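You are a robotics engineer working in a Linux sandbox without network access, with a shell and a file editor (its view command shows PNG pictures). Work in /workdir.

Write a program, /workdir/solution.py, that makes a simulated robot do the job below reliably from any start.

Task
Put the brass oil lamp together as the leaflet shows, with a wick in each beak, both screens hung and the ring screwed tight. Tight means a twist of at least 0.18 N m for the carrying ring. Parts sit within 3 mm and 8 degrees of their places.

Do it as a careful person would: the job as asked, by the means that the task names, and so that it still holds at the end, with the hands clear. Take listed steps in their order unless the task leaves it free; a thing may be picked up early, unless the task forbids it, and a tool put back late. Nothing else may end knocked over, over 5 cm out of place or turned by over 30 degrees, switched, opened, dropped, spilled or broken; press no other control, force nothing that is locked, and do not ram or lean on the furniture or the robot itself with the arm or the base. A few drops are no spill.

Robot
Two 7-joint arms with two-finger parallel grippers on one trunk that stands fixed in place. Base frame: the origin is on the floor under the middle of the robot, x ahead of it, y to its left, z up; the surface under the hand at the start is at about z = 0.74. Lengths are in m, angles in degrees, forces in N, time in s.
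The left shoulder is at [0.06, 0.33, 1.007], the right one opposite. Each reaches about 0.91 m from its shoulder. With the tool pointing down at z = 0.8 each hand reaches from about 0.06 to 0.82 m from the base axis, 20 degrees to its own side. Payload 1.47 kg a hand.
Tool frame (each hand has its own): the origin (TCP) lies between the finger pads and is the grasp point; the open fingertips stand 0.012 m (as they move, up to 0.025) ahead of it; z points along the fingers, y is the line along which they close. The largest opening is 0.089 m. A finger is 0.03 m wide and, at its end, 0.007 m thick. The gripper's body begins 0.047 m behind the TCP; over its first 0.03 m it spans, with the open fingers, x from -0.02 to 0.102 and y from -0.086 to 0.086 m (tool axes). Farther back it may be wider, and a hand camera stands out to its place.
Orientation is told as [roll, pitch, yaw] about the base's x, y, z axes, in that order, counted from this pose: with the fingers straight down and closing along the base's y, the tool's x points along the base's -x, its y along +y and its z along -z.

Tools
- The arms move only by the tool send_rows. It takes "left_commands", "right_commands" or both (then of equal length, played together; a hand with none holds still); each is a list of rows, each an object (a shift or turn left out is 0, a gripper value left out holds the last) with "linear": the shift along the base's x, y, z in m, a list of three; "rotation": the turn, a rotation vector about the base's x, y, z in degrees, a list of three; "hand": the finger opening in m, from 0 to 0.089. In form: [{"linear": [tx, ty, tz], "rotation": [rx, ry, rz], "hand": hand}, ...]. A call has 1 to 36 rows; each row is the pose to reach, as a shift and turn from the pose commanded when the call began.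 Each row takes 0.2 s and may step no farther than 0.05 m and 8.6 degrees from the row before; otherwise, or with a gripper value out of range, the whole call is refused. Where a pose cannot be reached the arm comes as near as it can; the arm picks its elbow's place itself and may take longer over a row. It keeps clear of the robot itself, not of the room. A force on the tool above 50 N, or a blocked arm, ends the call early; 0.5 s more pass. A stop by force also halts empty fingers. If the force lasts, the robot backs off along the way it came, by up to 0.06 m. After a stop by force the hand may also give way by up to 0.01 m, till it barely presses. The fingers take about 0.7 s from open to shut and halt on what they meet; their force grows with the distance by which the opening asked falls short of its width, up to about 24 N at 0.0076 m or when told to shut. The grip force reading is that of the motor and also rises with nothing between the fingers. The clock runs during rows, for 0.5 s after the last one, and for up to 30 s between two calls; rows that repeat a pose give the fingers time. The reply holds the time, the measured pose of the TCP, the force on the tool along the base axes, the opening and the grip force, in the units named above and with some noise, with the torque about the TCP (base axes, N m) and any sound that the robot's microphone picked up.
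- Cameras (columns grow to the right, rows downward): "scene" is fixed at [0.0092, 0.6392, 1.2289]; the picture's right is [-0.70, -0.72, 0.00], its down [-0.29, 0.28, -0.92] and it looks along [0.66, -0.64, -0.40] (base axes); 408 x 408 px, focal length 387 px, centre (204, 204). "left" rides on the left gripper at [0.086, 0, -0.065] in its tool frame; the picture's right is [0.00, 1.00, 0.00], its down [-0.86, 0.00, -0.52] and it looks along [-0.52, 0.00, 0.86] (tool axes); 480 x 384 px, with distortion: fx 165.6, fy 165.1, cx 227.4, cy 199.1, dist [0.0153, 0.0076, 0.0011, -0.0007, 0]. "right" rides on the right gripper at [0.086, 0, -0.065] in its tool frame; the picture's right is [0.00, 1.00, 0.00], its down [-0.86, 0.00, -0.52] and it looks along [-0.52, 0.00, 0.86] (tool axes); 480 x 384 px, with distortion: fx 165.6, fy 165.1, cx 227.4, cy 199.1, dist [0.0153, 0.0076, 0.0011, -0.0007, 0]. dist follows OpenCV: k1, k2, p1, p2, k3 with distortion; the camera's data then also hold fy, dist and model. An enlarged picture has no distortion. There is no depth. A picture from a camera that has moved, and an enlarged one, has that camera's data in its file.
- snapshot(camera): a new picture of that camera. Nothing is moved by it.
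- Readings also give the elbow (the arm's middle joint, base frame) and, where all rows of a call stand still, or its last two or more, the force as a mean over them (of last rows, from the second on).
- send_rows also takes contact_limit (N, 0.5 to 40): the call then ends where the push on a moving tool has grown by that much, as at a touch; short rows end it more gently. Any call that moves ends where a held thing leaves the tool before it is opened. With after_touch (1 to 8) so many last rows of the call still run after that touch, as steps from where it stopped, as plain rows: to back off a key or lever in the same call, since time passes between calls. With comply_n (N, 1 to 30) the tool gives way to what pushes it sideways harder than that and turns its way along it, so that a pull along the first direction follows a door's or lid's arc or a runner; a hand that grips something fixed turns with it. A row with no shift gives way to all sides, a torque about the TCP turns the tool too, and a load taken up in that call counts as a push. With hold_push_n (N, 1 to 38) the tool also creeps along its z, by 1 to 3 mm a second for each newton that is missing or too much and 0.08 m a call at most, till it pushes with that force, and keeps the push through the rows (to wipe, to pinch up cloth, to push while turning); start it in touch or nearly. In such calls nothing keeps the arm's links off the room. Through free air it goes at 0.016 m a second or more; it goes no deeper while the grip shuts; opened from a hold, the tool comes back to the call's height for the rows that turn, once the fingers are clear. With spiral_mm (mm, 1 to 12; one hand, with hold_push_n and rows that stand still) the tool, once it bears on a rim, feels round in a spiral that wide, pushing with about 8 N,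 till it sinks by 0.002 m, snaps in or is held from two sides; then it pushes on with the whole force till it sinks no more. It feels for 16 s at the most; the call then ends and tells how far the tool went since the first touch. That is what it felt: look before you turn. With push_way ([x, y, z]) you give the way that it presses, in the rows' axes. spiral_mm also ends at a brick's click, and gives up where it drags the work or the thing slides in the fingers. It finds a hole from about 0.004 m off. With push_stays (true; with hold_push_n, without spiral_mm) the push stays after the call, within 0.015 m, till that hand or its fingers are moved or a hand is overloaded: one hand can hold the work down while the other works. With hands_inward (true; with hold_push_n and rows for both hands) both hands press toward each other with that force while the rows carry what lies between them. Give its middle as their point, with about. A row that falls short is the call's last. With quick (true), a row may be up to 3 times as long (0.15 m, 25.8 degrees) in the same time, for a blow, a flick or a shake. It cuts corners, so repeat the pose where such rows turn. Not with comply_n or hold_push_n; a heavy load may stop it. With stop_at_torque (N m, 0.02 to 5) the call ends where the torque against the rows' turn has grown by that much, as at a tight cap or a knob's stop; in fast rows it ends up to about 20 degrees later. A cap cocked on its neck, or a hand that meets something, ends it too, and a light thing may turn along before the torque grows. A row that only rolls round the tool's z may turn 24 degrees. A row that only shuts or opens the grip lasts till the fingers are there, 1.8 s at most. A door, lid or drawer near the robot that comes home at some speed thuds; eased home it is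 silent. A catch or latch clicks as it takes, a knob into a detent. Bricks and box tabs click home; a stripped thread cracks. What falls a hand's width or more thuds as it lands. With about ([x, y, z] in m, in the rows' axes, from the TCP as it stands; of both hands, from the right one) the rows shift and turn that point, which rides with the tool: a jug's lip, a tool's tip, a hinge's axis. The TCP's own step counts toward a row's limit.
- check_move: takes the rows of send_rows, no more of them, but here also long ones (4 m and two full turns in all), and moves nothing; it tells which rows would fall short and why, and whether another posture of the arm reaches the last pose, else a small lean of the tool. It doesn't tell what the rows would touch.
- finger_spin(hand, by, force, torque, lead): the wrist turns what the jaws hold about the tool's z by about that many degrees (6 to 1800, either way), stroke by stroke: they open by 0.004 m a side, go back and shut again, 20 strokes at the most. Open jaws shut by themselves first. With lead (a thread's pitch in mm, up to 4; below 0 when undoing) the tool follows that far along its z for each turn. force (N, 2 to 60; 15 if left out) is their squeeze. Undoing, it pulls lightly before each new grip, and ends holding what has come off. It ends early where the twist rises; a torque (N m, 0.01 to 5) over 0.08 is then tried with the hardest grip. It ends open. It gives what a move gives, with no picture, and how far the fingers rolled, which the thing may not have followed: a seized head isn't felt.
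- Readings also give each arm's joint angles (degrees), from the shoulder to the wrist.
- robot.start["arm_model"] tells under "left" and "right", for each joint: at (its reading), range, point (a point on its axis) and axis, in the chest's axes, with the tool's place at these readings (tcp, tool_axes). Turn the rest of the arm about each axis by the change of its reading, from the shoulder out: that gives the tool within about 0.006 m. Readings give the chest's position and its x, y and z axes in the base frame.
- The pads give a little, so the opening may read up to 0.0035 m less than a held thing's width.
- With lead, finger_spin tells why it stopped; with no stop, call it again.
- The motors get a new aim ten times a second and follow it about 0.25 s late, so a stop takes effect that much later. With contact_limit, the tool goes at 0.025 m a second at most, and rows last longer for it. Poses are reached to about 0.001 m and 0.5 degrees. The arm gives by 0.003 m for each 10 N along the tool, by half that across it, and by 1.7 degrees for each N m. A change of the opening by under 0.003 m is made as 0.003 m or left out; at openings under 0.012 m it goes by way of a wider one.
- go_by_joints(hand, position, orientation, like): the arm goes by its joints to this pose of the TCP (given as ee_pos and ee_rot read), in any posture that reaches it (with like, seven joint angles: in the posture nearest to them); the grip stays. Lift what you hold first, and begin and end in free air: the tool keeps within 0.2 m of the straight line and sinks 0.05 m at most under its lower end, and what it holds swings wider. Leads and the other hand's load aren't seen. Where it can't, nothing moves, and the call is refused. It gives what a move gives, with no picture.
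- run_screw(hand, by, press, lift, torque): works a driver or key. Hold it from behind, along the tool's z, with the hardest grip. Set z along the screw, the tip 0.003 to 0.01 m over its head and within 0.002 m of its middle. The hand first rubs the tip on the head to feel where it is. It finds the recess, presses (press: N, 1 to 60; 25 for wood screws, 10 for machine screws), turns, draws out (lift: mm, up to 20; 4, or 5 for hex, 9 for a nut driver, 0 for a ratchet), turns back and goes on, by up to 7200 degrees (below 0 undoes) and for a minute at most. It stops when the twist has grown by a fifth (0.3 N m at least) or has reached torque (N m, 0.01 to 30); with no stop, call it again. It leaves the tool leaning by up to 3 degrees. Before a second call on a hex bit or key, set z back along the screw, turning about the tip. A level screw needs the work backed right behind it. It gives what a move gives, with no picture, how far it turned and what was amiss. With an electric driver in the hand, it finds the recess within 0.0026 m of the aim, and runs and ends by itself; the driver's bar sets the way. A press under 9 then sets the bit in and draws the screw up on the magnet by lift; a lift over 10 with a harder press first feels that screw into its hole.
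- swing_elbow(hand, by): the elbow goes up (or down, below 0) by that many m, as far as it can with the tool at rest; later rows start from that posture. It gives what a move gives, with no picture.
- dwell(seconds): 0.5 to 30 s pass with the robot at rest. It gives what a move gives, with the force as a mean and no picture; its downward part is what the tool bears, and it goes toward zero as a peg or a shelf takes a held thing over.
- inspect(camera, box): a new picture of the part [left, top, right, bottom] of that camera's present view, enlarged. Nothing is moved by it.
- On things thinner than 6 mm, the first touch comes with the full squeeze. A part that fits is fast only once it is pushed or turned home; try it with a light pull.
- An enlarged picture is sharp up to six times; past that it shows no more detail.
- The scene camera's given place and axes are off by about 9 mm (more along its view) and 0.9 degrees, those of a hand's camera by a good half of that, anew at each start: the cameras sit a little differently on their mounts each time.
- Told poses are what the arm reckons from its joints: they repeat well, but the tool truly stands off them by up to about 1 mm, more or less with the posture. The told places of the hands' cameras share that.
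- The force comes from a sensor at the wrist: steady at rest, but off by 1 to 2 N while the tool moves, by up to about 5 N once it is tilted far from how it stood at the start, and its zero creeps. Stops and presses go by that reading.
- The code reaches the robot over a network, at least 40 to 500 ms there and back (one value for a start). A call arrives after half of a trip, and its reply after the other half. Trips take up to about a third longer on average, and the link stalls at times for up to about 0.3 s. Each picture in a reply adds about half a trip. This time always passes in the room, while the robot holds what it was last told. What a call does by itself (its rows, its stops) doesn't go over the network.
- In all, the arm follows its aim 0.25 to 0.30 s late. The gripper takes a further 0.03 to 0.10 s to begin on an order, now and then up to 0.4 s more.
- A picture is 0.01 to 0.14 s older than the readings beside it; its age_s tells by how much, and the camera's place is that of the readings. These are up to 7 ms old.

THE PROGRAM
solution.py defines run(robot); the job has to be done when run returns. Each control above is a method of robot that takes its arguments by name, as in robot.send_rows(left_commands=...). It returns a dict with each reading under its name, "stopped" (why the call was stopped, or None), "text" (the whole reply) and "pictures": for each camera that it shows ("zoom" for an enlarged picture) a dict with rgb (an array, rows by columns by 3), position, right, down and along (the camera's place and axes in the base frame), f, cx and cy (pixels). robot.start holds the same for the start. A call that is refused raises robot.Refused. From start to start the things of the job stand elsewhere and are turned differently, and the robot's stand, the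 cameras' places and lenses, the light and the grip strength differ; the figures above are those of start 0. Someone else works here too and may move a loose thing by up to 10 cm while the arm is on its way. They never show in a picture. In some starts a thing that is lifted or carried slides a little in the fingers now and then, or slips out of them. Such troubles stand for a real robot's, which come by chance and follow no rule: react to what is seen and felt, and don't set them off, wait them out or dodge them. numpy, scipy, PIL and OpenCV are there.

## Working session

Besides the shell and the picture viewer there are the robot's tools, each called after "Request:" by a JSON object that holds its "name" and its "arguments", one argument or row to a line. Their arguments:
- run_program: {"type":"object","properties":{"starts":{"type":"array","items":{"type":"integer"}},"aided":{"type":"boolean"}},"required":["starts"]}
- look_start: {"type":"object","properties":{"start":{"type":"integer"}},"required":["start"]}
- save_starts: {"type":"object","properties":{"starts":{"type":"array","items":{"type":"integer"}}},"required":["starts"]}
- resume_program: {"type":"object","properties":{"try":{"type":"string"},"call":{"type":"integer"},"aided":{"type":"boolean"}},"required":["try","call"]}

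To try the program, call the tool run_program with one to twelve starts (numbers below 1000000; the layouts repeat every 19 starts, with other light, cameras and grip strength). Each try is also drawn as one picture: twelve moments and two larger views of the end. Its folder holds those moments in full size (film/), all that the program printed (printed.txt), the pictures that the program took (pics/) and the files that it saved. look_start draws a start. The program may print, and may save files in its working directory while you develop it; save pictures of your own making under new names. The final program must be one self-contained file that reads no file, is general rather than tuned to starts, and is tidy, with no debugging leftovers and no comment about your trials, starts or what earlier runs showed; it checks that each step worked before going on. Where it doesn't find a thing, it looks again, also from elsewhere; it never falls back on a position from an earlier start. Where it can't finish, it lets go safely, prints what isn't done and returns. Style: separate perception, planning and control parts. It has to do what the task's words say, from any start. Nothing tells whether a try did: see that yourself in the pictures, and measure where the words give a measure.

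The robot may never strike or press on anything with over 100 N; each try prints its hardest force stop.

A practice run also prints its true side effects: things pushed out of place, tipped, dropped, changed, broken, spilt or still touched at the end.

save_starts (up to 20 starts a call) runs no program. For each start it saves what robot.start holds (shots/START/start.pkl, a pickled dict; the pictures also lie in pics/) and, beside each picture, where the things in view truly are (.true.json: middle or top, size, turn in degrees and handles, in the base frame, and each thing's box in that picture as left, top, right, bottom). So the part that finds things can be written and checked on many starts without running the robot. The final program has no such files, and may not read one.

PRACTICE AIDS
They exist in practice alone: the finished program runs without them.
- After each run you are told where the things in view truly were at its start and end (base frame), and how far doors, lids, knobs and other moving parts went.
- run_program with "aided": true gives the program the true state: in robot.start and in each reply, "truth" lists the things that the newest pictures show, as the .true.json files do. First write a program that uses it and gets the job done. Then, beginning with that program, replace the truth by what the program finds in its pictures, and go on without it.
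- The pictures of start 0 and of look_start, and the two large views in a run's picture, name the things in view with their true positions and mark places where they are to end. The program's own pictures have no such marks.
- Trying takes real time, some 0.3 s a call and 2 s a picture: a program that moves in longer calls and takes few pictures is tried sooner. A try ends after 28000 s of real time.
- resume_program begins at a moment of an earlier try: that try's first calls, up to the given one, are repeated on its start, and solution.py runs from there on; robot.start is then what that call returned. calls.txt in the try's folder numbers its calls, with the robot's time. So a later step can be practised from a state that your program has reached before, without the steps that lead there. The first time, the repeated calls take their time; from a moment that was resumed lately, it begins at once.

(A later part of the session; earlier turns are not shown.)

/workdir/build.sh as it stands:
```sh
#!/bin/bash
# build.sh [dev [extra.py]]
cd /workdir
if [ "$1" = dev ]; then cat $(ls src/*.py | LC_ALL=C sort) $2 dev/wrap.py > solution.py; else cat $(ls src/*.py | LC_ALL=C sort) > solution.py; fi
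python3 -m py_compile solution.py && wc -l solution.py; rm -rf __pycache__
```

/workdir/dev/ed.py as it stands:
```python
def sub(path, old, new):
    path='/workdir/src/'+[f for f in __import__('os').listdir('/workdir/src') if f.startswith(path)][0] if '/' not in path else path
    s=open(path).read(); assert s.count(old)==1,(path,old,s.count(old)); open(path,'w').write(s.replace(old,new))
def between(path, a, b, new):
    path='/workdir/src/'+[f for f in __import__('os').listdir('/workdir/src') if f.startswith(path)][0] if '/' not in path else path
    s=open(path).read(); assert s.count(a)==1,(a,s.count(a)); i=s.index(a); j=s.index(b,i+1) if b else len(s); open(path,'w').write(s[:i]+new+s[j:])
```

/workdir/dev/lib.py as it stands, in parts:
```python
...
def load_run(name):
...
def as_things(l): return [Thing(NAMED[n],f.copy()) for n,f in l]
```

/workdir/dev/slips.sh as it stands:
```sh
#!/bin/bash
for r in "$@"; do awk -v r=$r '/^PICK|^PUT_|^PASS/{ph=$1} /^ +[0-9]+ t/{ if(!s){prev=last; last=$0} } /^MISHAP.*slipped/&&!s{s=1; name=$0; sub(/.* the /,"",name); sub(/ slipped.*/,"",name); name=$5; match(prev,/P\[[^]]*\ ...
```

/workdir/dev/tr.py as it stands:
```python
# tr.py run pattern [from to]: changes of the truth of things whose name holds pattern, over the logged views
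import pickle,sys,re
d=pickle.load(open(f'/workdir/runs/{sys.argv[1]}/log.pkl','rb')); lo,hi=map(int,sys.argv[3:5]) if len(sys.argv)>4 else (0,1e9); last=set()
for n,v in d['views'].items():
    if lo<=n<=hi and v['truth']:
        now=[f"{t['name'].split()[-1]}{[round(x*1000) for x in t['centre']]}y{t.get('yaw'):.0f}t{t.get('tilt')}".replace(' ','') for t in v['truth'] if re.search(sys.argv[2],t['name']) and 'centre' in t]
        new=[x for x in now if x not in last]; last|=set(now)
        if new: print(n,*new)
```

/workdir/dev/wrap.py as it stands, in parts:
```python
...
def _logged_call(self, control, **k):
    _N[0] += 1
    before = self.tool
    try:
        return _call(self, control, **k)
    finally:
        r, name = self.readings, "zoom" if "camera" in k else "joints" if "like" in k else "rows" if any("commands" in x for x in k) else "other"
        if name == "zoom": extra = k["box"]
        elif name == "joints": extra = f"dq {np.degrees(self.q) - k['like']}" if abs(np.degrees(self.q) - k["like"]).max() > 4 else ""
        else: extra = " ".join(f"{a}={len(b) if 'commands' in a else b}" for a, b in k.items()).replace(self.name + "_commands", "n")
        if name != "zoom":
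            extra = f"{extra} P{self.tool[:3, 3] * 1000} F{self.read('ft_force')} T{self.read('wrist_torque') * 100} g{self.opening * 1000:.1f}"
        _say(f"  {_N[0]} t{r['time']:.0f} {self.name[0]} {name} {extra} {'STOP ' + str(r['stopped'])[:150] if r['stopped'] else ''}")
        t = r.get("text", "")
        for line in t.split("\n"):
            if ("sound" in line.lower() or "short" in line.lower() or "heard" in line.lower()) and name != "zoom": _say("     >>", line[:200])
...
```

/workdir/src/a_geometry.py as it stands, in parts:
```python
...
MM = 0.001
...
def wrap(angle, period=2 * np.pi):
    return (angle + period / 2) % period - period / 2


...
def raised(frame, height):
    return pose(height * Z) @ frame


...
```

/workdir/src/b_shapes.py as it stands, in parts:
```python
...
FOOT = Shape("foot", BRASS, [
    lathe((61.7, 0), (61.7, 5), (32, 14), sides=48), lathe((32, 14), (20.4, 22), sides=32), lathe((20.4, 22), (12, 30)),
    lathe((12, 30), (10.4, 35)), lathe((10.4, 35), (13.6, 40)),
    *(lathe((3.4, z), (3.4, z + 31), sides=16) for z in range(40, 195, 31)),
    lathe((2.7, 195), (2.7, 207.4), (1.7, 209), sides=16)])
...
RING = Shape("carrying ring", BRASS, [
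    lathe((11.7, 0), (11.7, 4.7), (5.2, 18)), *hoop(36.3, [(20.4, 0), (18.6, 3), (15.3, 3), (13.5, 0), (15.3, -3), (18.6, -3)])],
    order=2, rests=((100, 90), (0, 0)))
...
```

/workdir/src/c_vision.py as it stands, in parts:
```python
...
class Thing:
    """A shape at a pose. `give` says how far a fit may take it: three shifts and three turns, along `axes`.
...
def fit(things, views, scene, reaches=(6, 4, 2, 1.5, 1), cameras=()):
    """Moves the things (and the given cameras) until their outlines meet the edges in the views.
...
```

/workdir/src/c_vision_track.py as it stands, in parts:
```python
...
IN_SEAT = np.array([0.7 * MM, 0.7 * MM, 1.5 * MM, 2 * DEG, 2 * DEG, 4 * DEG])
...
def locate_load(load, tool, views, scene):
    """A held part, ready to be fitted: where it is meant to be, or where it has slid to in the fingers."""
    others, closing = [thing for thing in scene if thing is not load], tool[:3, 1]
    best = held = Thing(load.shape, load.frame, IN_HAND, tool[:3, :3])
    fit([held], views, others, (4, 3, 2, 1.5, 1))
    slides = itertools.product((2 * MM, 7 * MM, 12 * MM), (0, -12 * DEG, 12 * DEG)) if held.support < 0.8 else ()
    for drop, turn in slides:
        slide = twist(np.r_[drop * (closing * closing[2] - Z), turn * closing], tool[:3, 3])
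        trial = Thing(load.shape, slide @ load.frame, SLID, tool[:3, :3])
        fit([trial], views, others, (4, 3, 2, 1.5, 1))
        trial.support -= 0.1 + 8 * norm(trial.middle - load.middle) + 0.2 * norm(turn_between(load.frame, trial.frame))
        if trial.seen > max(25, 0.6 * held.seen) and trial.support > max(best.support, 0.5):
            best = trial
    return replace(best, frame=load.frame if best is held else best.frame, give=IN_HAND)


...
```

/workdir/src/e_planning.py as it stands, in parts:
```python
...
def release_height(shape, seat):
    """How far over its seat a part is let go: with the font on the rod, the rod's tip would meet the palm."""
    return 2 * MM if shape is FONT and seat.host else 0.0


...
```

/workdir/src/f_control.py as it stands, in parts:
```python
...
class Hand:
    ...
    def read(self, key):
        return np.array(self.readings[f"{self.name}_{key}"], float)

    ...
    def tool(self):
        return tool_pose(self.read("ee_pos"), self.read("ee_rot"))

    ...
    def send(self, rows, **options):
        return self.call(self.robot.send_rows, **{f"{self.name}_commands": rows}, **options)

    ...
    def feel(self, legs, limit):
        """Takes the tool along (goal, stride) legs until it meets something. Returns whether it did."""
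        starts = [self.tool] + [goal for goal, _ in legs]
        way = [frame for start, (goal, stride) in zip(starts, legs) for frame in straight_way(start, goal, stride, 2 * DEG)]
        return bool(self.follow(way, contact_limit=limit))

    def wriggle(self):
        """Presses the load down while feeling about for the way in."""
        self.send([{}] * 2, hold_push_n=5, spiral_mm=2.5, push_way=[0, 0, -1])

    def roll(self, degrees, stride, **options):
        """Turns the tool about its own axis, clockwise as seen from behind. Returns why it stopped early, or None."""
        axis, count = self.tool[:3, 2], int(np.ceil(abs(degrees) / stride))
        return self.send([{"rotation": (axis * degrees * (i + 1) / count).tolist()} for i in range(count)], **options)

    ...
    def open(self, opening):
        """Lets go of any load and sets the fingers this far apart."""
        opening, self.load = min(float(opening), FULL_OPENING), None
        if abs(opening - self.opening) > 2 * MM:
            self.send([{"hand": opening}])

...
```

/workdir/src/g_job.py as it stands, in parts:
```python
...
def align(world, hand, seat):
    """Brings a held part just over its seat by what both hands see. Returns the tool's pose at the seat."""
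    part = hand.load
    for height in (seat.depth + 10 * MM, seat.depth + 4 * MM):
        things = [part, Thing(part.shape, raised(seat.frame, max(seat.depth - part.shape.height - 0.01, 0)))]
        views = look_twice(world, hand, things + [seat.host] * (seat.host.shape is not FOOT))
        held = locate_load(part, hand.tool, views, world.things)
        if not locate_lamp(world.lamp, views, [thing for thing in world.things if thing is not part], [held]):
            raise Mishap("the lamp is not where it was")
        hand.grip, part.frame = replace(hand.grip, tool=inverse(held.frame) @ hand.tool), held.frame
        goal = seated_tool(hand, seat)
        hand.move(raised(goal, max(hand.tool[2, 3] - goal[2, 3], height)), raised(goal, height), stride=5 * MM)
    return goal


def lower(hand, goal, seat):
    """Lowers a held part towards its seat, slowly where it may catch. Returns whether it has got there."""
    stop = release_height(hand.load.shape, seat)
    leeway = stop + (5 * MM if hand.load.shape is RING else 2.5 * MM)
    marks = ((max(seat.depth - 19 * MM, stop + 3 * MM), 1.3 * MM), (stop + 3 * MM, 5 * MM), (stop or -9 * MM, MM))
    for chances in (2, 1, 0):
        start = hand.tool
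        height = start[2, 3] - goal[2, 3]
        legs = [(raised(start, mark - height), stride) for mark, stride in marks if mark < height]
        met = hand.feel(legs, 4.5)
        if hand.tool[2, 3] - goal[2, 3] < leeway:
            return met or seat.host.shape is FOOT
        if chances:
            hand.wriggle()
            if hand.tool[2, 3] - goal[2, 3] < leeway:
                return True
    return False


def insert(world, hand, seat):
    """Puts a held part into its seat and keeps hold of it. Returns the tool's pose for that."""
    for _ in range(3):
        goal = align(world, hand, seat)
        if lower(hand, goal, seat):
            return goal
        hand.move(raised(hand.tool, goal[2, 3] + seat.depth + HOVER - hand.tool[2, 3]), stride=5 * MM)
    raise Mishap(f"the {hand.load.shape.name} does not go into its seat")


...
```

View /workdir/v/a.png

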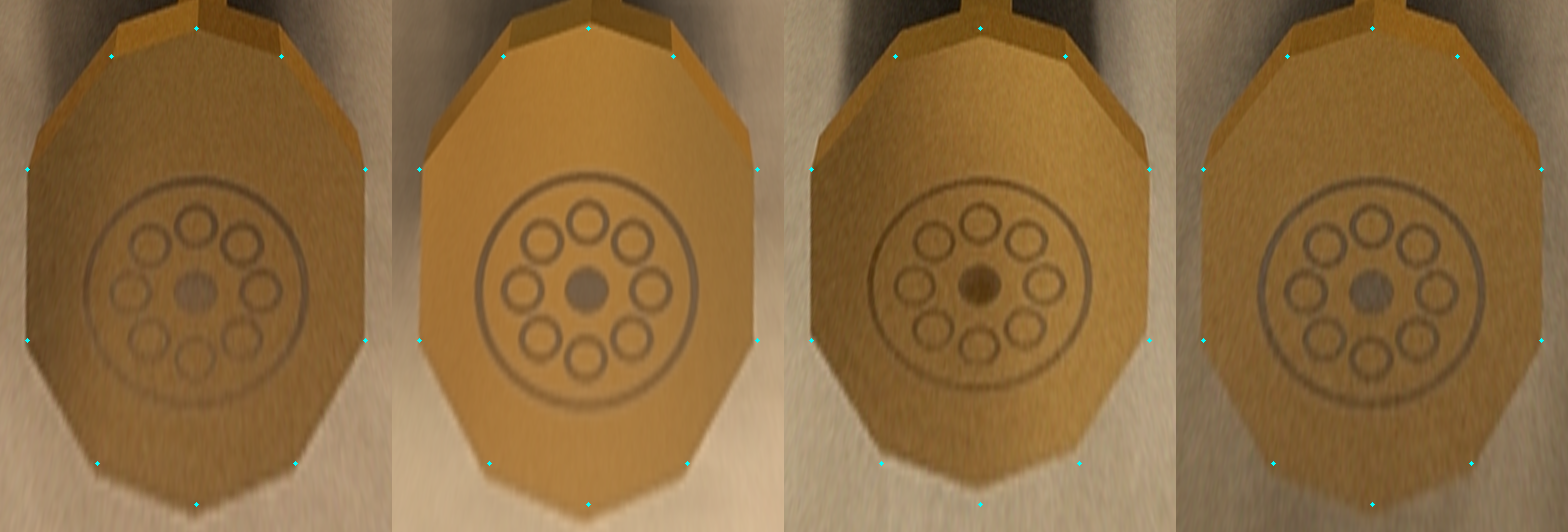

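```bash
cd /workdir && python3 - <<'EOF'
exec(open('/workdir/dev/ed.py').read())
sub('c_vision_t','trial.seen > max(25, 0.6 * held.seen) and','trial.seen > max(80, 0.6 * held.seen) and')
sub('g_','(seat.depth + 10 * MM, seat.depth + 4 * MM)','(seat.depth + 14 * MM, seat.depth + 9 * MM)')
between('g_','def lower(','def insert(','''def lower(hand, goal, seat):
    """Lowers a held part towards its seat, slowly where it may catch. Returns whether it has got there.

    A part that has slid in the fingers arrives early; it counts as seated once it is also held from the sides.
    """
    stop = release_height(hand.load.shape, seat)
    leeway = stop + (5 * MM if hand.load.shape is RING else 2.5 * MM)
    marks = ((max(seat.depth - 19 * MM, stop + 3 * MM), 1.3 * MM), (stop + 3 * MM, 5 * MM), (stop or -9 * MM, MM))
    for spiral in (2.5 * MM, 4.5 * MM, None):
        start = hand.tool
        height = start[2, 3] - goal[2, 3]
        met = hand.feel([(raised(start, mark - height), stride) for mark, stride in marks if mark < height], 4.5)
        if hand.tool[2, 3] - goal[2, 3] < leeway:
            return met or seat.host.shape is FOOT
        if spiral:
            caught = hand.wriggle(spiral)
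            if hand.tool[2, 3] - goal[2, 3] < -9 * MM:
                return False
            if hand.tool[2, 3] - goal[2, 3] < (9 * MM if caught else leeway):
                return True
    return False


''')
between('f_','    def wriggle(','    def roll(','''    def wriggle(self, width):
        """Presses the load down while feeling about for the way in. Returns whether it has found one."""
        return bool(self.send([{}] * 2, hold_push_n=5, spiral_mm=width / MM, push_way=[0, 0, -1]))

''')
sub('/workdir/dev/wrap.py',"str(r['stopped'])[:150]","str(r['stopped'])[:250]")
EOF
./build.sh dev
```

```text
2379 solution.py
```

Request:
{"name": "run_program", "arguments": {
  "starts": [6,18,8,10],
  "aided": true
}}

```text
start 6: the program ran to its end; ended at 993 s after 599 calls; force stops 0; side effects: none; picture: runs/022_start6/film.png
truly, at the start (base frame, m): lamp foot middle [0.566, -0.114, 0.844], turned 144.0 degrees; lamp baluster middle [0.597, 0.03, 0.759], turned 35.0 degrees; drip dish middle [0.756, -0.015, 0.75], turned -171.0 degrees; brass bead middle [0.435, 0.003, 0.75], turned 138.0 degrees; oil font middle [0.416, 0.215, 0.755], turned 113.0 degrees; wick holder middle [0.498, -0.587, 0.757], turned 179.0 degrees; wick holder middle [0.546, -0.493, 0.757], turned -54.0 degrees; wick holder middle [0.38, -0.561, 0.757], turned -38.0 degrees; wick holder middle [0.515, -0.241, 0.757], turned 145.0 degrees; domed cover middle [0.629, 0.152, 0.753], turned 59.0 degrees; screen arm middle [0.41, -0.13, 0.751], turned 64.0 degrees; lamp screen middle [0.417, -0.282, 0.748], turned -45.0 degrees; lamp screen middle [0.576, -0.252, 0.746], turned 86.0 degrees; carrying ring middle [0.393, -0.257, 0.748], turned -102.0 degrees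; wick stand middle [0.372, -0.401, 0.753], turned -90.0 degrees; screen rest middle [0.587, -0.35, 0.772], turned -90.0 degrees
truly, at the end (base frame, m): lamp foot middle [0.373, 0.08, 0.844], turned 145.0 degrees; lamp baluster middle [0.373, 0.081, 0.799], turned -40.0 degrees; drip dish middle [0.373, 0.08, 0.828], turned -74.0 degrees; brass bead middle [0.373, 0.08, 0.848], turned 150.0 degrees; oil font middle [0.373, 0.081, 0.873], turned 144.0 degrees; wick holder middle [0.402, 0.121, 0.893], turned -96.0 degrees; wick holder middle [0.333, 0.11, 0.893], turned 87.0 degrees; wick holder middle [0.413, 0.051, 0.893], turned -31.0 degrees; wick holder middle [0.343, 0.041, 0.893], turned -169.0 degrees; domed cover middle [0.373, 0.08, 0.901], turned 38.0 degrees; screen arm middle [0.373, 0.08, 0.925], turned 143.0 degrees; lamp screen middle [0.311, 0.127, 0.916], turned 143.0 degrees; lamp screen middle [0.436, 0.033, 0.916], turned -37.0 degrees; carrying ring middle [0.373, 0.08, 0.965], turned -15.0 degrees; wick stand middle [0.372, -0.401, 0.753], turned -90.0 degrees
Trying again: the drip dish slipped out of the fingers.
Trying again: the oil font is not where it was.
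Trying again: the right arm was stopped on its way.
The lamp is put together.

start 18: the program ran to its end; ended at 1008 s after 546 calls; force stops 0; side effects: none; picture: runs/022_start18/film.png
truly, at the start (base frame, m): lamp foot middle [0.609, -0.153, 0.844], turned -95.0 degrees; lamp baluster middle [0.496, -0.207, 0.759], turned -89.0 degrees; drip dish middle [0.514, 0.059, 0.75], turned -70.0 degrees; brass bead middle [0.481, -0.13, 0.75], turned -40.0 degrees; oil font middle [0.519, 0.304, 0.755], turned 51.0 degrees; wick holder middle [0.541, -0.522, 0.757], turned -167.0 degrees; wick holder middle [0.699, -0.392, 0.757], turned 23.0 degrees; wick holder middle [0.418, -0.193, 0.757], turned 53.0 degrees; wick holder middle [0.45, -0.227, 0.757], turned 166.0 degrees; domed cover middle [0.797, 0.075, 0.753], turned 162.0 degrees; screen arm middle [0.515, -0.338, 0.751], turned 81.0 degrees; lamp screen middle [0.605, -0.587, 0.746], turned -4.0 degrees; lamp screen middle [0.58, -0.313, 0.747], turned 138.0 degrees; carrying ring middle [0.477, -0.592, 0.748], turned -31.0 degrees; wick stand middle [0.422, -0.4, 0.753], turned -90.0 degrees; screen rest middle [0.63, -0.324, 0.772], turned -88.0 degrees
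truly, at the end (base frame, m): lamp foot middle [0.431, -0.049, 0.844], turned -90.0 degrees; lamp baluster middle [0.432, -0.049, 0.799], turned -90.0 degrees; drip dish middle [0.431, -0.048, 0.828], turned 159.0 degrees; brass bead middle [0.431, -0.049, 0.848], turned 75.0 degrees; oil font middle [0.431, -0.049, 0.873], turned 37.0 degrees; wick holder middle [0.472, -0.019, 0.893], turned -99.0 degrees; wick holder middle [0.391, -0.079, 0.893], turned 57.0 degrees; wick holder middle [0.402, -0.01, 0.893], turned 61.0 degrees; wick holder middle [0.461, -0.089, 0.893], turned 170.0 degrees; domed cover middle [0.431, -0.048, 0.901], turned 152.0 degrees; screen arm middle [0.431, -0.049, 0.925], turned -53.0 degrees; lamp screen middle [0.385, 0.014, 0.916], turned 127.0 degrees; lamp screen middle [0.478, -0.111, 0.916], turned -53.0 degrees; carrying ring middle [0.431, -0.049, 0.965], turned -110.0 degrees; wick stand middle [0.422, -0.4, 0.753], turned -90.0 degrees
Trying again: the right arm was stopped on its way.
The lamp is put together.

start 8: the program ran to its end; ended at 809 s after 410 calls; force stops 0; side effects: none; picture: runs/022_start8/film.png
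truly, at the start (base frame, m): lamp foot middle [0.637, -0.1, 0.844], turned -90.0 degrees; lamp baluster middle [0.763, -0.157, 0.759], turned -129.0 degrees; drip dish middle [0.777, 0.072, 0.75], turned 46.0 degrees; brass bead middle [0.449, -0.067, 0.75], turned -90.0 degrees; oil font middle [0.578, 0.306, 0.755], turned -2.0 degrees; wick holder middle [0.598, -0.271, 0.757], turned -88.0 degrees; wick holder middle [0.652, -0.524, 0.757], turned 151.0 degrees; wick holder middle [0.748, -0.216, 0.757], turned 140.0 degrees; wick holder middle [0.611, -0.407, 0.757], turned -42.0 degrees; domed cover middle [0.708, 0.214, 0.753], turned -132.0 degrees; screen arm middle [0.49, -0.165, 0.751], turned -143.0 degrees; lamp screen middle [0.746, -0.401, 0.746], turned 59.0 degrees; lamp screen middle [0.645, -0.199, 0.746], turned 0.0 degrees; carrying ring middle [0.592, -0.346, 0.748], turned 23.0 degrees; wick stand middle [0.472, -0.35, 0.753], turned -90.0 degrees; screen rest middle [0.687, -0.3, 0.772], turned -90.0 degrees
truly, at the end (base frame, m): lamp foot middle [0.471, 0.031, 0.844], turned -81.0 degrees; lamp baluster middle [0.471, 0.031, 0.799], turned 60.0 degrees; drip dish middle [0.471, 0.031, 0.828], turned -160.0 degrees; brass bead middle [0.471, 0.031, 0.848], turned -70.0 degrees; oil font middle [0.47, 0.031, 0.873], turned 41.0 degrees; wick holder middle [0.433, -0.001, 0.893], turned -51.0 degrees; wick holder middle [0.438, 0.069, 0.893], turned -79.0 degrees; wick holder middle [0.503, -0.007, 0.893], turned 84.0 degrees; wick holder middle [0.507, 0.064, 0.893], turned 8.0 degrees; domed cover middle [0.471, 0.03, 0.901], turned -162.0 degrees; screen arm middle [0.47, 0.031, 0.925], turned 131.0 degrees; lamp screen middle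 [0.522, -0.028, 0.916], turned -49.0 degrees; lamp screen middle [0.419, 0.09, 0.916], turned 131.0 degrees; carrying ring middle [0.471, 0.031, 0.965], turned -104.0 degrees; wick stand middle [0.472, -0.35, 0.753], turned -90.0 degrees
The lamp is put together.

start 10: the program ran to its end; ended at 851 s after 430 calls; force stops 0; side effects: none; picture: runs/022_start10/film.png
truly, at the start (base frame, m): lamp foot middle [0.596, -0.062, 0.844], turned 157.0 degrees; lamp baluster middle [0.404, 0.116, 0.759], turned 78.0 degrees; drip dish middle [0.572, 0.171, 0.75], turned 173.0 degrees; brass bead middle [0.31, 0.247, 0.75], turned -112.0 degrees; oil font middle [0.398, 0.376, 0.755], turned 103.0 degrees; wick holder middle [0.286, -0.074, 0.757], turned -61.0 degrees; wick holder middle [0.326, -0.047, 0.757], turned -3.0 degrees; wick holder middle [0.441, -0.473, 0.757], turned -10.0 degrees; wick holder middle [0.327, -0.083, 0.757], turned -23.0 degrees; domed cover middle [0.441, -0.019, 0.753], turned 36.0 degrees; screen arm middle [0.583, -0.44, 0.751], turned -163.0 degrees; lamp screen middle [0.479, -0.281, 0.746], turned 135.0 degrees; lamp screen middle [0.409, -0.2, 0.758], turned -85.0 degrees; carrying ring middle [0.624, -0.193, 0.748], turned 72.0 degrees; screen rest middle [0.537, -0.25, 0.772], turned -90.0 degrees; wick stand middle [0.322, -0.3, 0.753], turned -90.0 degrees
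truly, at the end (base frame, m): lamp foot middle [0.48, -0.002, 0.844], turned 160.0 degrees; lamp baluster middle [0.48, -0.002, 0.799], turned -12.0 degrees; drip dish middle [0.48, -0.002, 0.828], turned -10.0 degrees; brass bead middle [0.48, -0.001, 0.848], turned -136.0 degrees; oil font middle [0.48, -0.002, 0.873], turned 124.0 degrees; wick holder middle [0.52, 0.026, 0.893], turned 13.0 degrees; wick holder middle [0.508, -0.043, 0.893], turned 34.0 degrees; wick holder middle [0.438, -0.03, 0.893], turned 36.0 degrees; wick holder middle [0.451, 0.039, 0.893], turned -19.0 degrees; domed cover middle [0.48, -0.001, 0.901], turned 41.0 degrees; screen arm middle [0.481, -0.002, 0.925], turned -56.0 degrees; lamp screen middle [0.525, -0.066, 0.916], turned -56.0 degrees; lamp screen middle [0.436, 0.062, 0.916], turned 124.0 degrees; carrying ring middle [0.48, -0.002, 0.965], turned -105.0 degrees; wick stand middle [0.322, -0.3, 0.753], turned -90.0 degrees; screen rest middle [0.534, -0.255, 0.772], turned -90.0 degrees
The lamp is put together.
```

```bash
cd /workdir; for s in 6 18; do grep -B8 -m1 "^MISHAP.*stopped on its way" runs/022_start$s/log.txt | grep -v zoom | sed -E 's/ +/ /g' | cut -c1-330; grep -A8 "^NUDGE" runs/022_start$s/log.txt | sed -E 's/ +/ /g' | cut -c1-150; done; python3 dev/tr.py 022_start10 "rest"; dev/slips.sh 022_start6
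```

```text
LAMP#83 | foot [ 0.2 -0.1] | font 0.1 | arm 0.1 
SEATED screen True d[ 0.8 -0.4 0.9] r[1.2 0.6 1.2] s0.96/178
MOUNT_NEXT screen
PLAN_CLEARING 
NUDGE <right grip [] cost 2.1 at [ 438.2 -298.2 865.3] z[ 0. 0.7 -0.7]> 
 371 t580 r rows n=1 P[454.2 22.2 971.3] F[ 0.1 -0.3 2.1] T[ 5. 3. -1.] g0.0 
 372 t581 r joints dq [ 52.5 38.2 -6.7 -66.2 -11. 27.5 193.5] P[458. 11. 969.7] F[-0.5 -1.1 0.1] T[ 11. -5. -12.] g0.0 STOP stopped (right hand): the held thing left the tool; the commanded pose is now the measured one
MISHAP in nudge the right arm was stopped on its way
NUDGE <right grip [] cost 2.1 at [ 438.2 -298.2 865.3] z[ 0. 0.7 -0.7]> 
 371 t580 r rows n=1 P[454.2 22.2 971.3] F[ 0.1 -0.3 2.1] T[ 5. 3. -1.] g0.0 
 372 t581 r joints dq [ 52.5 38.2 -6.7 -66.2 -11. 27.5 193.5] P[458. 11. 969.7] F[-0.5 -1.1 0.1] T[ 11. -5. -12.] g0.0 STOP stopped (right hand): the 
MISHAP in nudge the right arm was stopped on its way
MISHAP in mount_next the right arm was stopped on its way
TAKE_STOCK 
 373 t583 r joints P[ 309.8 -379.7 1110.4] F[0. 0.2 0.1] T[-2. -2. 1.] g0.0 
 374 t584 r rows n=1 P[ 309.8 -379.8 1110.4] F[ 0. 0. -0.2] T[ 1. -1. 1.] g88.8 
 375 t590 l joints P[ 402.5 100.1 1062.6] F[-0.1 0.5 -0.1] T[-8. -1. 2.] g88.4 
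--
NUDGE <right grip [] cost 2.1 at [ 438.1 -297.8 865.3] z[ 0. 0.7 -0.7]> 
 402 t623 r rows n=1 P[ 508.5 -409.9 1060.5] F[-0.2 0. -0.3] T[ 1. -3. 1.] g0.0 
 403 t627 r joints P[ 368. -297.1 865.1] F[ 0.2 -0.2 -0.3] T[5. 1. 3.] g0.0 
 404 t633 r rows n=26 contact_limit=4 P[ 368.2 -298.3 780.3] F[ 0. 0.1 -0.1] T[ 2. -2. 1.] g0.0 
 405 t639 r rows n=27 contact_limit=8 P[ 447.9 -298.1 780.7] F[-0.1 0.2 -0.2] T[ 0. -1. 0.] g0.0 
 406 t640 r rows n=6 P[ 437.7 -298.3 865.6] F[-0.2 0.8 -0.3] T[-4. -3. -2.] g0.0 
TAKE_STOCK 
 407 t645 r joints P[ 310. -380.3 1110. ] F[-0.2 0.2 -0.3] T[ 0. -2. 0.] g0.0 
 408 t647 r rows n=1 P[ 310. -380.2 1110.2] F[-0.1 0. -0.3] T[ 2. -2. 0.] g88.8 
--
NUDGE <right grip [] cost 0.1 at [ 476.7 -251. 850.6] z[-0. 0. -1.]> 
 451 t722 l joints P[ 500.8 166.3 1042.3] F[ 0.2 1.3 -0.4] T[-19. 3. 3.] g56.8 
 452 t724 l joints P[ 310.2 380.4 1109.8] F[ 0.4 1.4 -0.7] T[-22. 4. 0.] g56.8 
 453 t725 l rows n=1 P[ 310.4 380.1 1109.9] F[ 0.3 1.3 -0.5] T[-21. 3. 1.] g88.8 
 454 t727 r rows n=1 P[ 309.9 -379.5 1109.9] F[-0.1 -0.1 -0.1] T[ 2. -2. 1.] g0.0 
 455 t729 r joints dq [-6.2 0.2 6.3 -0.1 -0.1 0.1 0.3] P[ 477.1 -321.1 849.8] F[-0.3 -0.1 -0.2] T[ 2. -4. 1.] g0.0 
 456 t735 r rows n=26 contact_limit=4 P[ 476.5 -320.9 765.8] F[-0.1 -0.3 0. ] T[ 5. -2. 1.] g0.0 
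 457 t741 r rows n=27 contact_limit=8 P[ 476.9 -240.3 766.2] F[-0.4 -0.2 -0.2] T[ 4. -6. 0.] g0.0 
 458 t742 r rows n=6 P[ 476. -251.6 851. ] F[-0.4 -0.1 -0.5] T[ 3. -5. 0.] g0.0 
LAMP#57 | foot [0.1 0. ] | font -0.2 | arm -0.5 
SEATED screen True d[-0.1 0.5 -0. ] r[-0. 0. 0.1] s0.92/90
MOUNT_NEXT screen
PLAN_CLEARING 
NUDGE <right grip [] cost 2.6 at [ 571. -322.7 865.6] z[ 0.4 -0.2 -0.9]> 
 303 t543 r rows n=1 P[369.9 30. 971. ] F[-0.2 -0.4 1.7] T[-3. -6. 7.] g0.0 
 304 t545 r joints dq [ 30.2 6. -16.8 -0.5 1. 4.9 18.9] P[396.4 15.7 979.2] F[-2.3 1.8 1.5] T[ -2. -14. 12.] g0.0 STOP stopped (right hand): the held thing left the tool; the commanded pose is now the measured one
MISHAP in nudge the right arm was stopped on its way
NUDGE <right grip [] cost 2.6 at [ 571. -322.7 865.6] z[ 0.4 -0.2 -0.9]> 
 303 t543 r rows n=1 P[369.9 30. 971. ] F[-0.2 -0.4 1.7] T[-3. -6. 7.] g0.0 
 304 t545 r joints dq [ 30.2 6. -16.8 -0.5 1. 4.9 18.9] P[396.4 15.7 979.2] F[-2.3 1.8 1.5] T[ -2. -14. 12.] g0.0 STOP stopped (right hand): the held 
MISHAP in nudge the right arm was stopped on its way
MISHAP in mount_next the right arm was stopped on its way
TAKE_STOCK 
 305 t547 r joints dq [ 11.8 -0. -11.3 -0.2 -0.5 0.2 0.4] P[ 428.9 -187. 1100.6] F[ 0.1 0.2 -0.4] T[-5. 6. -3.] g0.0 
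 306 t549 r joints P[ 309.5 -379.6 1110. ] F[-0.3 -0.3 0.2] T[ 1. -3. 2.] g0.0 
 307 t551 r rows n=1 P[ 309.8 -380.1 1110.4] F[-0.3 -0.5 -0.7] T[ 5. -5. 1.] g88.7 
--
NUDGE <right grip [] cost 2.6 at [ 571.2 -322.5 865.6] z[ 0.4 -0.2 -0.9]> 
 335 t594 r rows n=1 P[ 563.2 -386.9 1060.6] F[-0.1 0.1 -0.1] T[-3. 1. 0.] g0.0 
 336 t597 r joints P[ 571.5 -252.2 865.3] F[ 0.1 -1. -0.7] T[10. -2. 6.] g0.0 
 337 t603 r rows n=26 contact_limit=4 P[ 571. -253.2 780.8] F[ 0. -0.5 0.1] T[5. 2. 4.] g0.0 
 338 t609 r rows n=27 contact_limit=8 P[ 571.3 -331.6 781.4] F[0. 0.6 2. ] T[ 4. -1. 4.] g0.0 
 339 t611 r rows n=6 P[ 570.5 -322. 866.1] F[ 0.1 -0.6 -0.6] T[ 3. -1. 4.] g0.0 
TAKE_STOCK 
 340 t613 r joints P[ 444.9 -474.2 987.6] F[ 0.1 -0.1 -0.1] T[ 3. 7. -2.] g0.0 
 341 t614 r joints P[ 310.2 -379.8 1110.8] F[-0.2 -0.5 0. ] T[ 4. -2. 3.] g0.0 
--
NUDGE <right grip [] cost 2.5 at [ 570.2 -339.8 865.6] z[ 0.4 -0.2 -0.9]> 
 370 t664 r rows n=1 P[ 563.3 -386.4 1060.3] F[-0.3 -0.5 0.1] T[ 6. -1. 0.] g0.0 
 371 t667 r joints P[ 570. -269.5 866. ] F[ 0. -0.4 -0.4] T[ 2. -1. 3.] g0.0 
 372 t673 r rows n=27 contact_limit=4 P[ 570.8 -270.1 780.5] F[ 0.1 -0.6 -0.5] T[6. 0. 4.] g0.0 
 373 t679 r rows n=27 contact_limit=8 P[ 569.9 -349.7 780.7] F[-0.7 0.7 2.2] T[ 2. -2. 2.] g0.0 
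 374 t681 r rows n=6 P[ 569.4 -339.4 864.9] F[-0.4 -0.7 -0.5] T[ 6. -6. 4.] g0.0 
TAKE_STOCK 
 375 t683 r joints P[ 439.9 -486.1 981.3] F[-0.7 0. -0.2] T[ 0. -5. 2.] g0.0 
 376 t684 r joints P[ 309.8 -380.1 1109.8] F[-0.4 -0.5 -0.3] T[ 5. -5. 2.] g0.0 
--
NUDGE <right grip [] cost 2.6 at [ 572. -353.4 865.6] z[ 0.4 -0.2 -0.9]> 
 405 t736 r rows n=1 P[ 562.9 -386.4 1060.1] F[-0.2 -0.6 0.3] T[8. 0. 0.] g0.0 
 406 t738 r joints P[ 571.3 -282.8 865.2] F[-0.2 -0.6 -0.6] T[ 6. -5. 5.] g0.0 
 407 t744 r rows n=26 contact_limit=4 P[ 572.9 -284. 781. ] F[-0.1 -0.8 -0.4] T[ 9. -3. 5.] g0.0 
 408 t751 r rows n=27 contact_limit=8 P[ 571.8 -363.4 781.1] F[-1. 0.3 1.9] T[ 0. -6. 1.] g0.0 
 409 t753 r rows n=6 P[ 571.4 -353.5 865.4] F[-0.5 -0.8 -0.4] T[ 9. -8. 6.] g0.0 
TAKE_STOCK 
 410 t754 r joints P[ 441.2 -488.7 984.4] F[-0.6 0. -0.6] T[-2. -4. 1.] g0.0 
 411 t756 r joints P[ 309.5 -379.6 1110.6] F[-0.3 -0.3 -0.1] T[ 3. -4. 0.] g0.0 
4 rest[537,-250,772]y-90t0
332 rest[534,-255,772]y-90t0
022_start6 83 drip PICK rows P[755 -19 779] P[755 -20 821]  dish[756 -14 750 ]t0
```

```bash
cd /workdir && awk '$1>=300 && $1<=334 || /^(PICK|PUT|PASS)/' runs/022_start10/log.txt | grep -v zoom | sed -E 's/ +/ /g' | awk '/^ 30[0-9] /{p=1} p; /^ 334 /{exit}' | cut -c1-150 | head -40
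```

```text
 300 t582 r rows n=1 P[ 410.7 -220.5 854.1] F[ 1.6 0.3 -1.1] T[ 8. 1. 22.] g64.4 
 302 t585 r rows n=11 contact_limit=4 P[ 410.9 -221. 806.4] F[ 1.7 0.1 -0.9] T[ 6. 1. 22.] g64.4 
 304 t589 r rows n=12 contact_limit=4 P[ 410.3 -221.2 769.6] F[ 1.6 0.2 -0.9] T[ 6. 2. 22.] g64.4 
 305 t591 r rows n=1 P[ 410.2 -221.4 769.7] F[ 1.6 0.2 -0.9] T[ 7. 2. 23.] g47.9 
 306 t593 r rows n=9 P[ 409.6 -221.4 853.3] F[ 1.4 0. -1.4] T[ 7. 1. 20.] g47.9 
PUT_ON <right grip [] cost 0.2 at [423.6 83.6 919. ] z[ 0.5 -0.8 -0.4]> 
 307 t598 r joints P[ 416.6 -105.8 1099.9] F[ 0.7 0.1 -0.6] T[-1. 12. -9.] g47.9 
 308 t600 r joints P[ 423.7 83. 1019.5] F[ 0.5 0.4 -0.9] T[ -7. -1. -10.] g47.9 
 309 t601 r joints P[423.2 83.8 961.4] F[ 0.7 0.7 -0.8] T[ -7. 3. -14.] g47.9 
 312 t603 r rows n=4 P[423.8 83.7 950. ] F[ 0.5 0.6 -0.7] T[ -5. 2. -10.] g47.9 
 315 t606 r rows n=3 P[423.9 83.6 943.5] F[ 0.6 0.4 -0.8] T[-5. 1. -9.] g47.9 
 316 t611 r rows n=30 contact_limit=4.5 P[424.2 82.9 919.6] F[0.9 0.2 0.7] T[-9. -2. -9.] g47.9 STOP stopped in row 24 (right hand): the force on the 
 317 t613 r rows n=4 P[421.1 81.6 923.3] F[ 1.6 -1. -1.2] T[-4. 2. -9.] g47.9 
 318 t614 r rows n=1 P[419.9 82. 923.5] F[ 0.8 0.4 -0.6] T[ -8. 0. -12.] g63.6 
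 319 t615 r rows n=3 P[420.2 81.4 965.6] F[ 0.8 0.4 -1. ] T[-12. -3. -12.] g63.6 
PICK <right grip [20] cost 1.4 at [ 477.9 -279.5 772.8] z[ 0. -0. -1.]> 
 322 t619 r joints P[ 482.4 -53.1 1019.2] F[ 0.4 0.4 -0.1] T[-4. 6. -5.] g64.1 
 323 t621 r joints dq [ 5.6 -0.2 -5.6 0.2 0. -0.4 0.2] P[ 477.6 -279.6 857.2] F[ 1.1 -0.1 -0.5] T[ 1. 16. 0.] g63.6 
 325 t625 r rows n=11 contact_limit=4 P[ 478.5 -279.2 811.5] F[ 1. 0.1 -0.4] T[-1. 14. 0.] g63.6 
 327 t628 r rows n=12 contact_limit=4 P[ 477.2 -279.9 773. ] F[ 1.2 0.1 -0.5] T[-2. 18. 0.] g63.6 
 328 t630 r rows n=1 P[ 479. -279.6 775.6] F[-0.6 -0.7 4.7] T[9. 4. 2.] g47.9 
 329 t632 r rows n=9 P[ 476.1 -280. 855. ] F[ 0.9 0.2 -1.1] T[-2. 13. 0.] g47.9 
PUT_ON <right grip [] cost 0.6 at [542.4 -87.3 922.2] z[-0.5 0.7 -0.4]> 
 330 t636 r joints P[ 484.5 -92.2 1099.6] F[ 1.2 -0.2 -1. ] T[ 4. 14. 2.] g47.9 
 331 t639 r joints P[542.3 -87. 968.8] F[ 1.3 -0.3 -0.8] T[ 2. 3. 10.] g47.9 
 334 t642 r rows n=4 P[540.3 -88.6 957.2] F[ 1.4 -0.2 -0.8] T[-3. 2. 12.] g47.9 
```

```bash
cd /workdir && cat > dev/ring.py <<'EOF'
import sys,re
for r in sys.argv[1:]:
    L=open(f'/workdir/runs/{r}/log.txt').read().split('SCREW_DOWN')
    for part in L[1:]:
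        rows=[l for l in re.split(r'\n(?:LAMP|MISHAP)',part)[0].split('\n') if ' rows ' in l]
        f=lambda l,k:[float(x) for x in re.search(k+r'\[([^]]*)\]',l).group(1).split()]
        last=max(i for i,l in enumerate(rows) if 'hold_push' in l)
        print(r,'strokes',sum('hold_push' in l for l in rows),'Tz',[round(f(l,' T')[2]) for l in rows[last:]],'Fxy max',max(round((f(l,' F')[0]**2+f(l,' F')[1]**2)**.5) for l in rows))
EOF
python3 dev/ring.py $(cd runs; ls -d 018_* 021_* 022_*)
```

```text
018_start2 strokes 9 Tz [-15, 0, 1, 16, 20, 22, 30, 35, 0, 0] Fxy max 5
018_start3 strokes 8 Tz [-13, -2, -2, 13, 10, 14, 21, 26, 27, 35, -2, -3] Fxy max 4
021_start5 strokes 8 Tz [-10, 0, 0, 12, 13, 21, 17, 23, 30, 29, 0, 0] Fxy max 5
021_start7 strokes 9 Tz [-8, -1, 1, 13, 15, 22, 26, 22, 40, -1, 1] Fxy max 4
021_start9 strokes 8 Tz [-11, 0, 0, 13, 14, 18, 20, 23, 28, 38, 1, 0] Fxy max 5
022_start10 strokes 8 Tz [-11, -2, -2, 12, 14, 16, 22, 23, 28, 35, -1, -1] Fxy max 6
022_start18 strokes 8 Tz [-12, -1, 3, 12, 15, 16, 16, 21, 26, 35, -2, -1] Fxy max 6
022_start6 strokes 8 Tz [3, 0, 1, 14, 15, 22, 19, 26, 29, 31, 0, 0] Fxy max 4
022_start8 strokes 8 Tz [-4, 0, 0, 12, 18, 16, 21, 22, 31, 37, -2, -1] Fxy max 4
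```

```bash
cd /workdir && export OMP_NUM_THREADS=1 OPENBLAS_NUM_THREADS=1 && cat > /tmp/t.py <<'EOF'
import sys; args=sys.argv[1:]; sys.argv=sys.argv[:1]
exec(open('/workdir/dev/held.py').read().split("if __name__")[0])
from collections import defaultdict
res=defaultdict(list)
for run in args:
    d,view,_=load_run(run)
    for k,r in enumerate(d['log']):
        if r['kind']!='locate' or r['part'] not in r['lamp']: continue
        th=as_things(r['after']); views=[view(n) for n in r['views']]
        for v,c in zip(views,r['corr']): v.colours; v.told=c; v.camera.correction=np.eye(4)
        for i in r['lamp'][1:]:
            p=th[i]
            if i!=r['part'] and (th[r['part']].shape is not RING): continue
            t=Thing(p.shape,p.frame,IN_SEAT); fit([t],views,[x for x in th if x is not p],(3,2.5,2,1.5,1))
            res[('new ' if i==r['part'] else 'end ')+p.shape.name].append(f'{t.support*10:.0f}/{t.seen}')
for k,v in res.items(): print(k,*v)
EOF
python3 /tmp/t.py 021_start5 021_start7 022_start6 022_start8 022_start10 022_start18; grep -h SEATED runs/02[12]*/log.txt | grep -v True | cut -c1-100
```

```text
new baluster 10/35 9/34 10/27 10/35 9/33 10/26
new drip dish 8/203 10/231 10/252 10/228 10/225 10/219
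new bead 10/4 8/5 0/0 10/6 10/4 10/6
new oil font 10/207 10/222 9/214 10/220 10/225 10/219
new wick holder 10/29 9/26 10/12 8/25 10/14 10/13 10/25 9/8 9/13 9/22 10/8 10/16 9/10 9/25 0/0 9/15 9/14 9/22 9/27 10/17 9/25 0/0 9/14 9/30
new cover 10/45 10/46 10/49 10/46 10/48 10/30
new screen arm 10/220 9/129 9/213 10/214 9/101 10/128
new screen 10/66 8/121 10/119 8/122 10/178 10/131 10/116 9/103 10/118 6/73 9/90 10/145
end baluster 0/0 0/0 0/0 0/0 0/0 0/0
end drip dish 10/67 10/52 10/59 10/50 10/55 10/45
end bead 0/0 0/0 0/0 0/0 0/0 0/0
end oil font 9/84 10/111 9/80 9/113 10/101 9/92
end wick holder 9/31 10/11 0/0 10/29 0/0 9/15 9/15 9/22 9/24 9/32 10/21 9/17 9/15 10/6 10/20 10/15 9/14 9/18 10/9 9/14 9/8 9/23 9/17 10/22
end cover 10/9 10/20 10/11 9/20 10/22 10/20
end screen arm 9/35 10/159 10/70 9/152 10/151 9/162
end screen 10/85 8/50 9/122 10/66 10/80 10/109 10/66 10/115 10/119 10/63 10/123 9/59
new carrying ring 9/226 9/243 9/249 10/236 9/254 8/302
SEATED bead None d[0. 0. 0.] r[0. 0. 0.] s0.00/0
SEATED oil font False d[-0.  0. -0.] r[-0.  -0.1  0. ] s0.00/138
SEATED wick holder None d[-0.1 -0.  -0.2] r[ 0.1 -0.  -0. ] s1.00/13
SEATED wick holder None d[0. 0. 0.] r[0. 0. 0.] s0.00/0
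SEATED wick holder None d[-0.2 -0.  -0.4] r[0.  0.1 0.1] s1.00/8
SEATED cover None d[-0.5 -0.2 -1.5] r[-1.1  0.7  0.2] s0.47/17
SEATED bead None d[0. 0. 0.] r[0. 0. 0.] s0.00/0
SEATED bead None d[-0.1  0.1 -0.9] r[0.  0.1 0.1] s1.00/4
SEATED oil font False d[-0.5 -0.  -0.7] r[ 0.2 -1.   2.4] s0.04/276
SEATED wick holder None d[-0.4  0.3  0. ] r[-0.1 -0.1 -0.2] s1.00/12
SEATED bead None d[-0.   0.1 -0.5] r[0. 0. 0.] s0.80/5
SEATED wick holder None d[-0.3 -0.2 -0.4] r[ 0.1 -0.  -0. ] s1.00/14
SEATED wick holder None d[ 0.3  0.2 -0.3] r[ 0.2 -0.1 -0.2] s1.00/13
SEATED wick holder None d[-0.  -0.1  0.3] r[ 0.1 -0.2  0.1] s0.89/8
SEATED bead None d[ 0.1  0.1 -0.7] r[0. 0. 0.] s0.00/0
SEATED wick holder None d[-0.6  0.3 -0.1] r[-0.  -0.   0.1] s0.93/16
SEATED wick holder None d[-0.5 -0.3  0.4] r[ 0.1 -0.4  0.1] s0.87/14
SEATED screen False d[ 0.  -0.   0.1] r[ 0.1  0.  -0.1] s0.00/77
SEATED carrying ring False d[0.  0.1 0.1] r[ 0.4 -0.1  0.2] s0.06/68
SEATED bead None d[-0.   0.1 -0.6] r[ 0.1  0.  -0. ] s1.00/4
SEATED wick holder None d[-0.4  0.2  0. ] r[-0.1 -0.2 -0. ] s0.94/14
SEATED wick holder None d[ 0.  -0.  -0.3] r[-0.   0.  -0.3] s0.97/17
SEATED bead None d[-0.1  0.  -0.7] r[0.  0.1 0. ] s1.00/6
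SEATED wick holder None d[0. 0. 0.] r[0. 0. 0.] s0.00/0
SEATED wick holder None d[-0.3  0.2  0.2] r[-0.1 -0.   0. ] s0.89/14
SEATED screen False d[-0.   0.  -0.1] r[ 0.   0.1 -0.2] s0.01/157
SEATED screen False d[ 0.   0.  -0.2] r[-0.1 -0.   0.2] s0.03/157
SEATED screen False d[0.  0.  0.1] r[-0.1 -0.2  0.7] s0.03/157
SEATED drip dish False d[ 0.3 -0.1 -0. ] r[-0.  -0.1  0.2] s0.04/139
SEATED bead None d[0. 0. 0.] r[0. 0. 0.] s0.00/0
SEATED oil font False d[ 0.  -0.   0.1] r[ 0.1  0.  -0.7] s0.02/46
SEATED wick holder None d[-0.4 -0.1 -0.1] r[-0.   0.  -0.1] s0.91/13
SEATED wick holder None d[0.5 0.  0.1] r[ 0.1  0.2 -0. ] s0.96/8
SEATED wick holder None d[-0.3 -0.  -0.3] r[ 0.1  0.1 -0.3] s0.97/16
SEATED screen False d[0. 0. 0.] r[0. 0. 0.] s0.00/42
SEATED screen False d[0. 0. 0.] r[0. 0. 0.] s0.00/41
SEATED bead None d[ 0.1 -0.1 -0.8] r[-0.1 -0.   0.1] s1.00/6
SEATED wick holder None d[-0.5 -0.3  0. ] r[-0.1  0.   0. ] s0.94/10
SEATED wick holder None d[0. 0. 0.] r[0. 0. 0.] s0.00/0
SEATED wick holder None d[ 0.   0.  -0.1] r[ 0.   0.1 -0.4] s0.93/15
```

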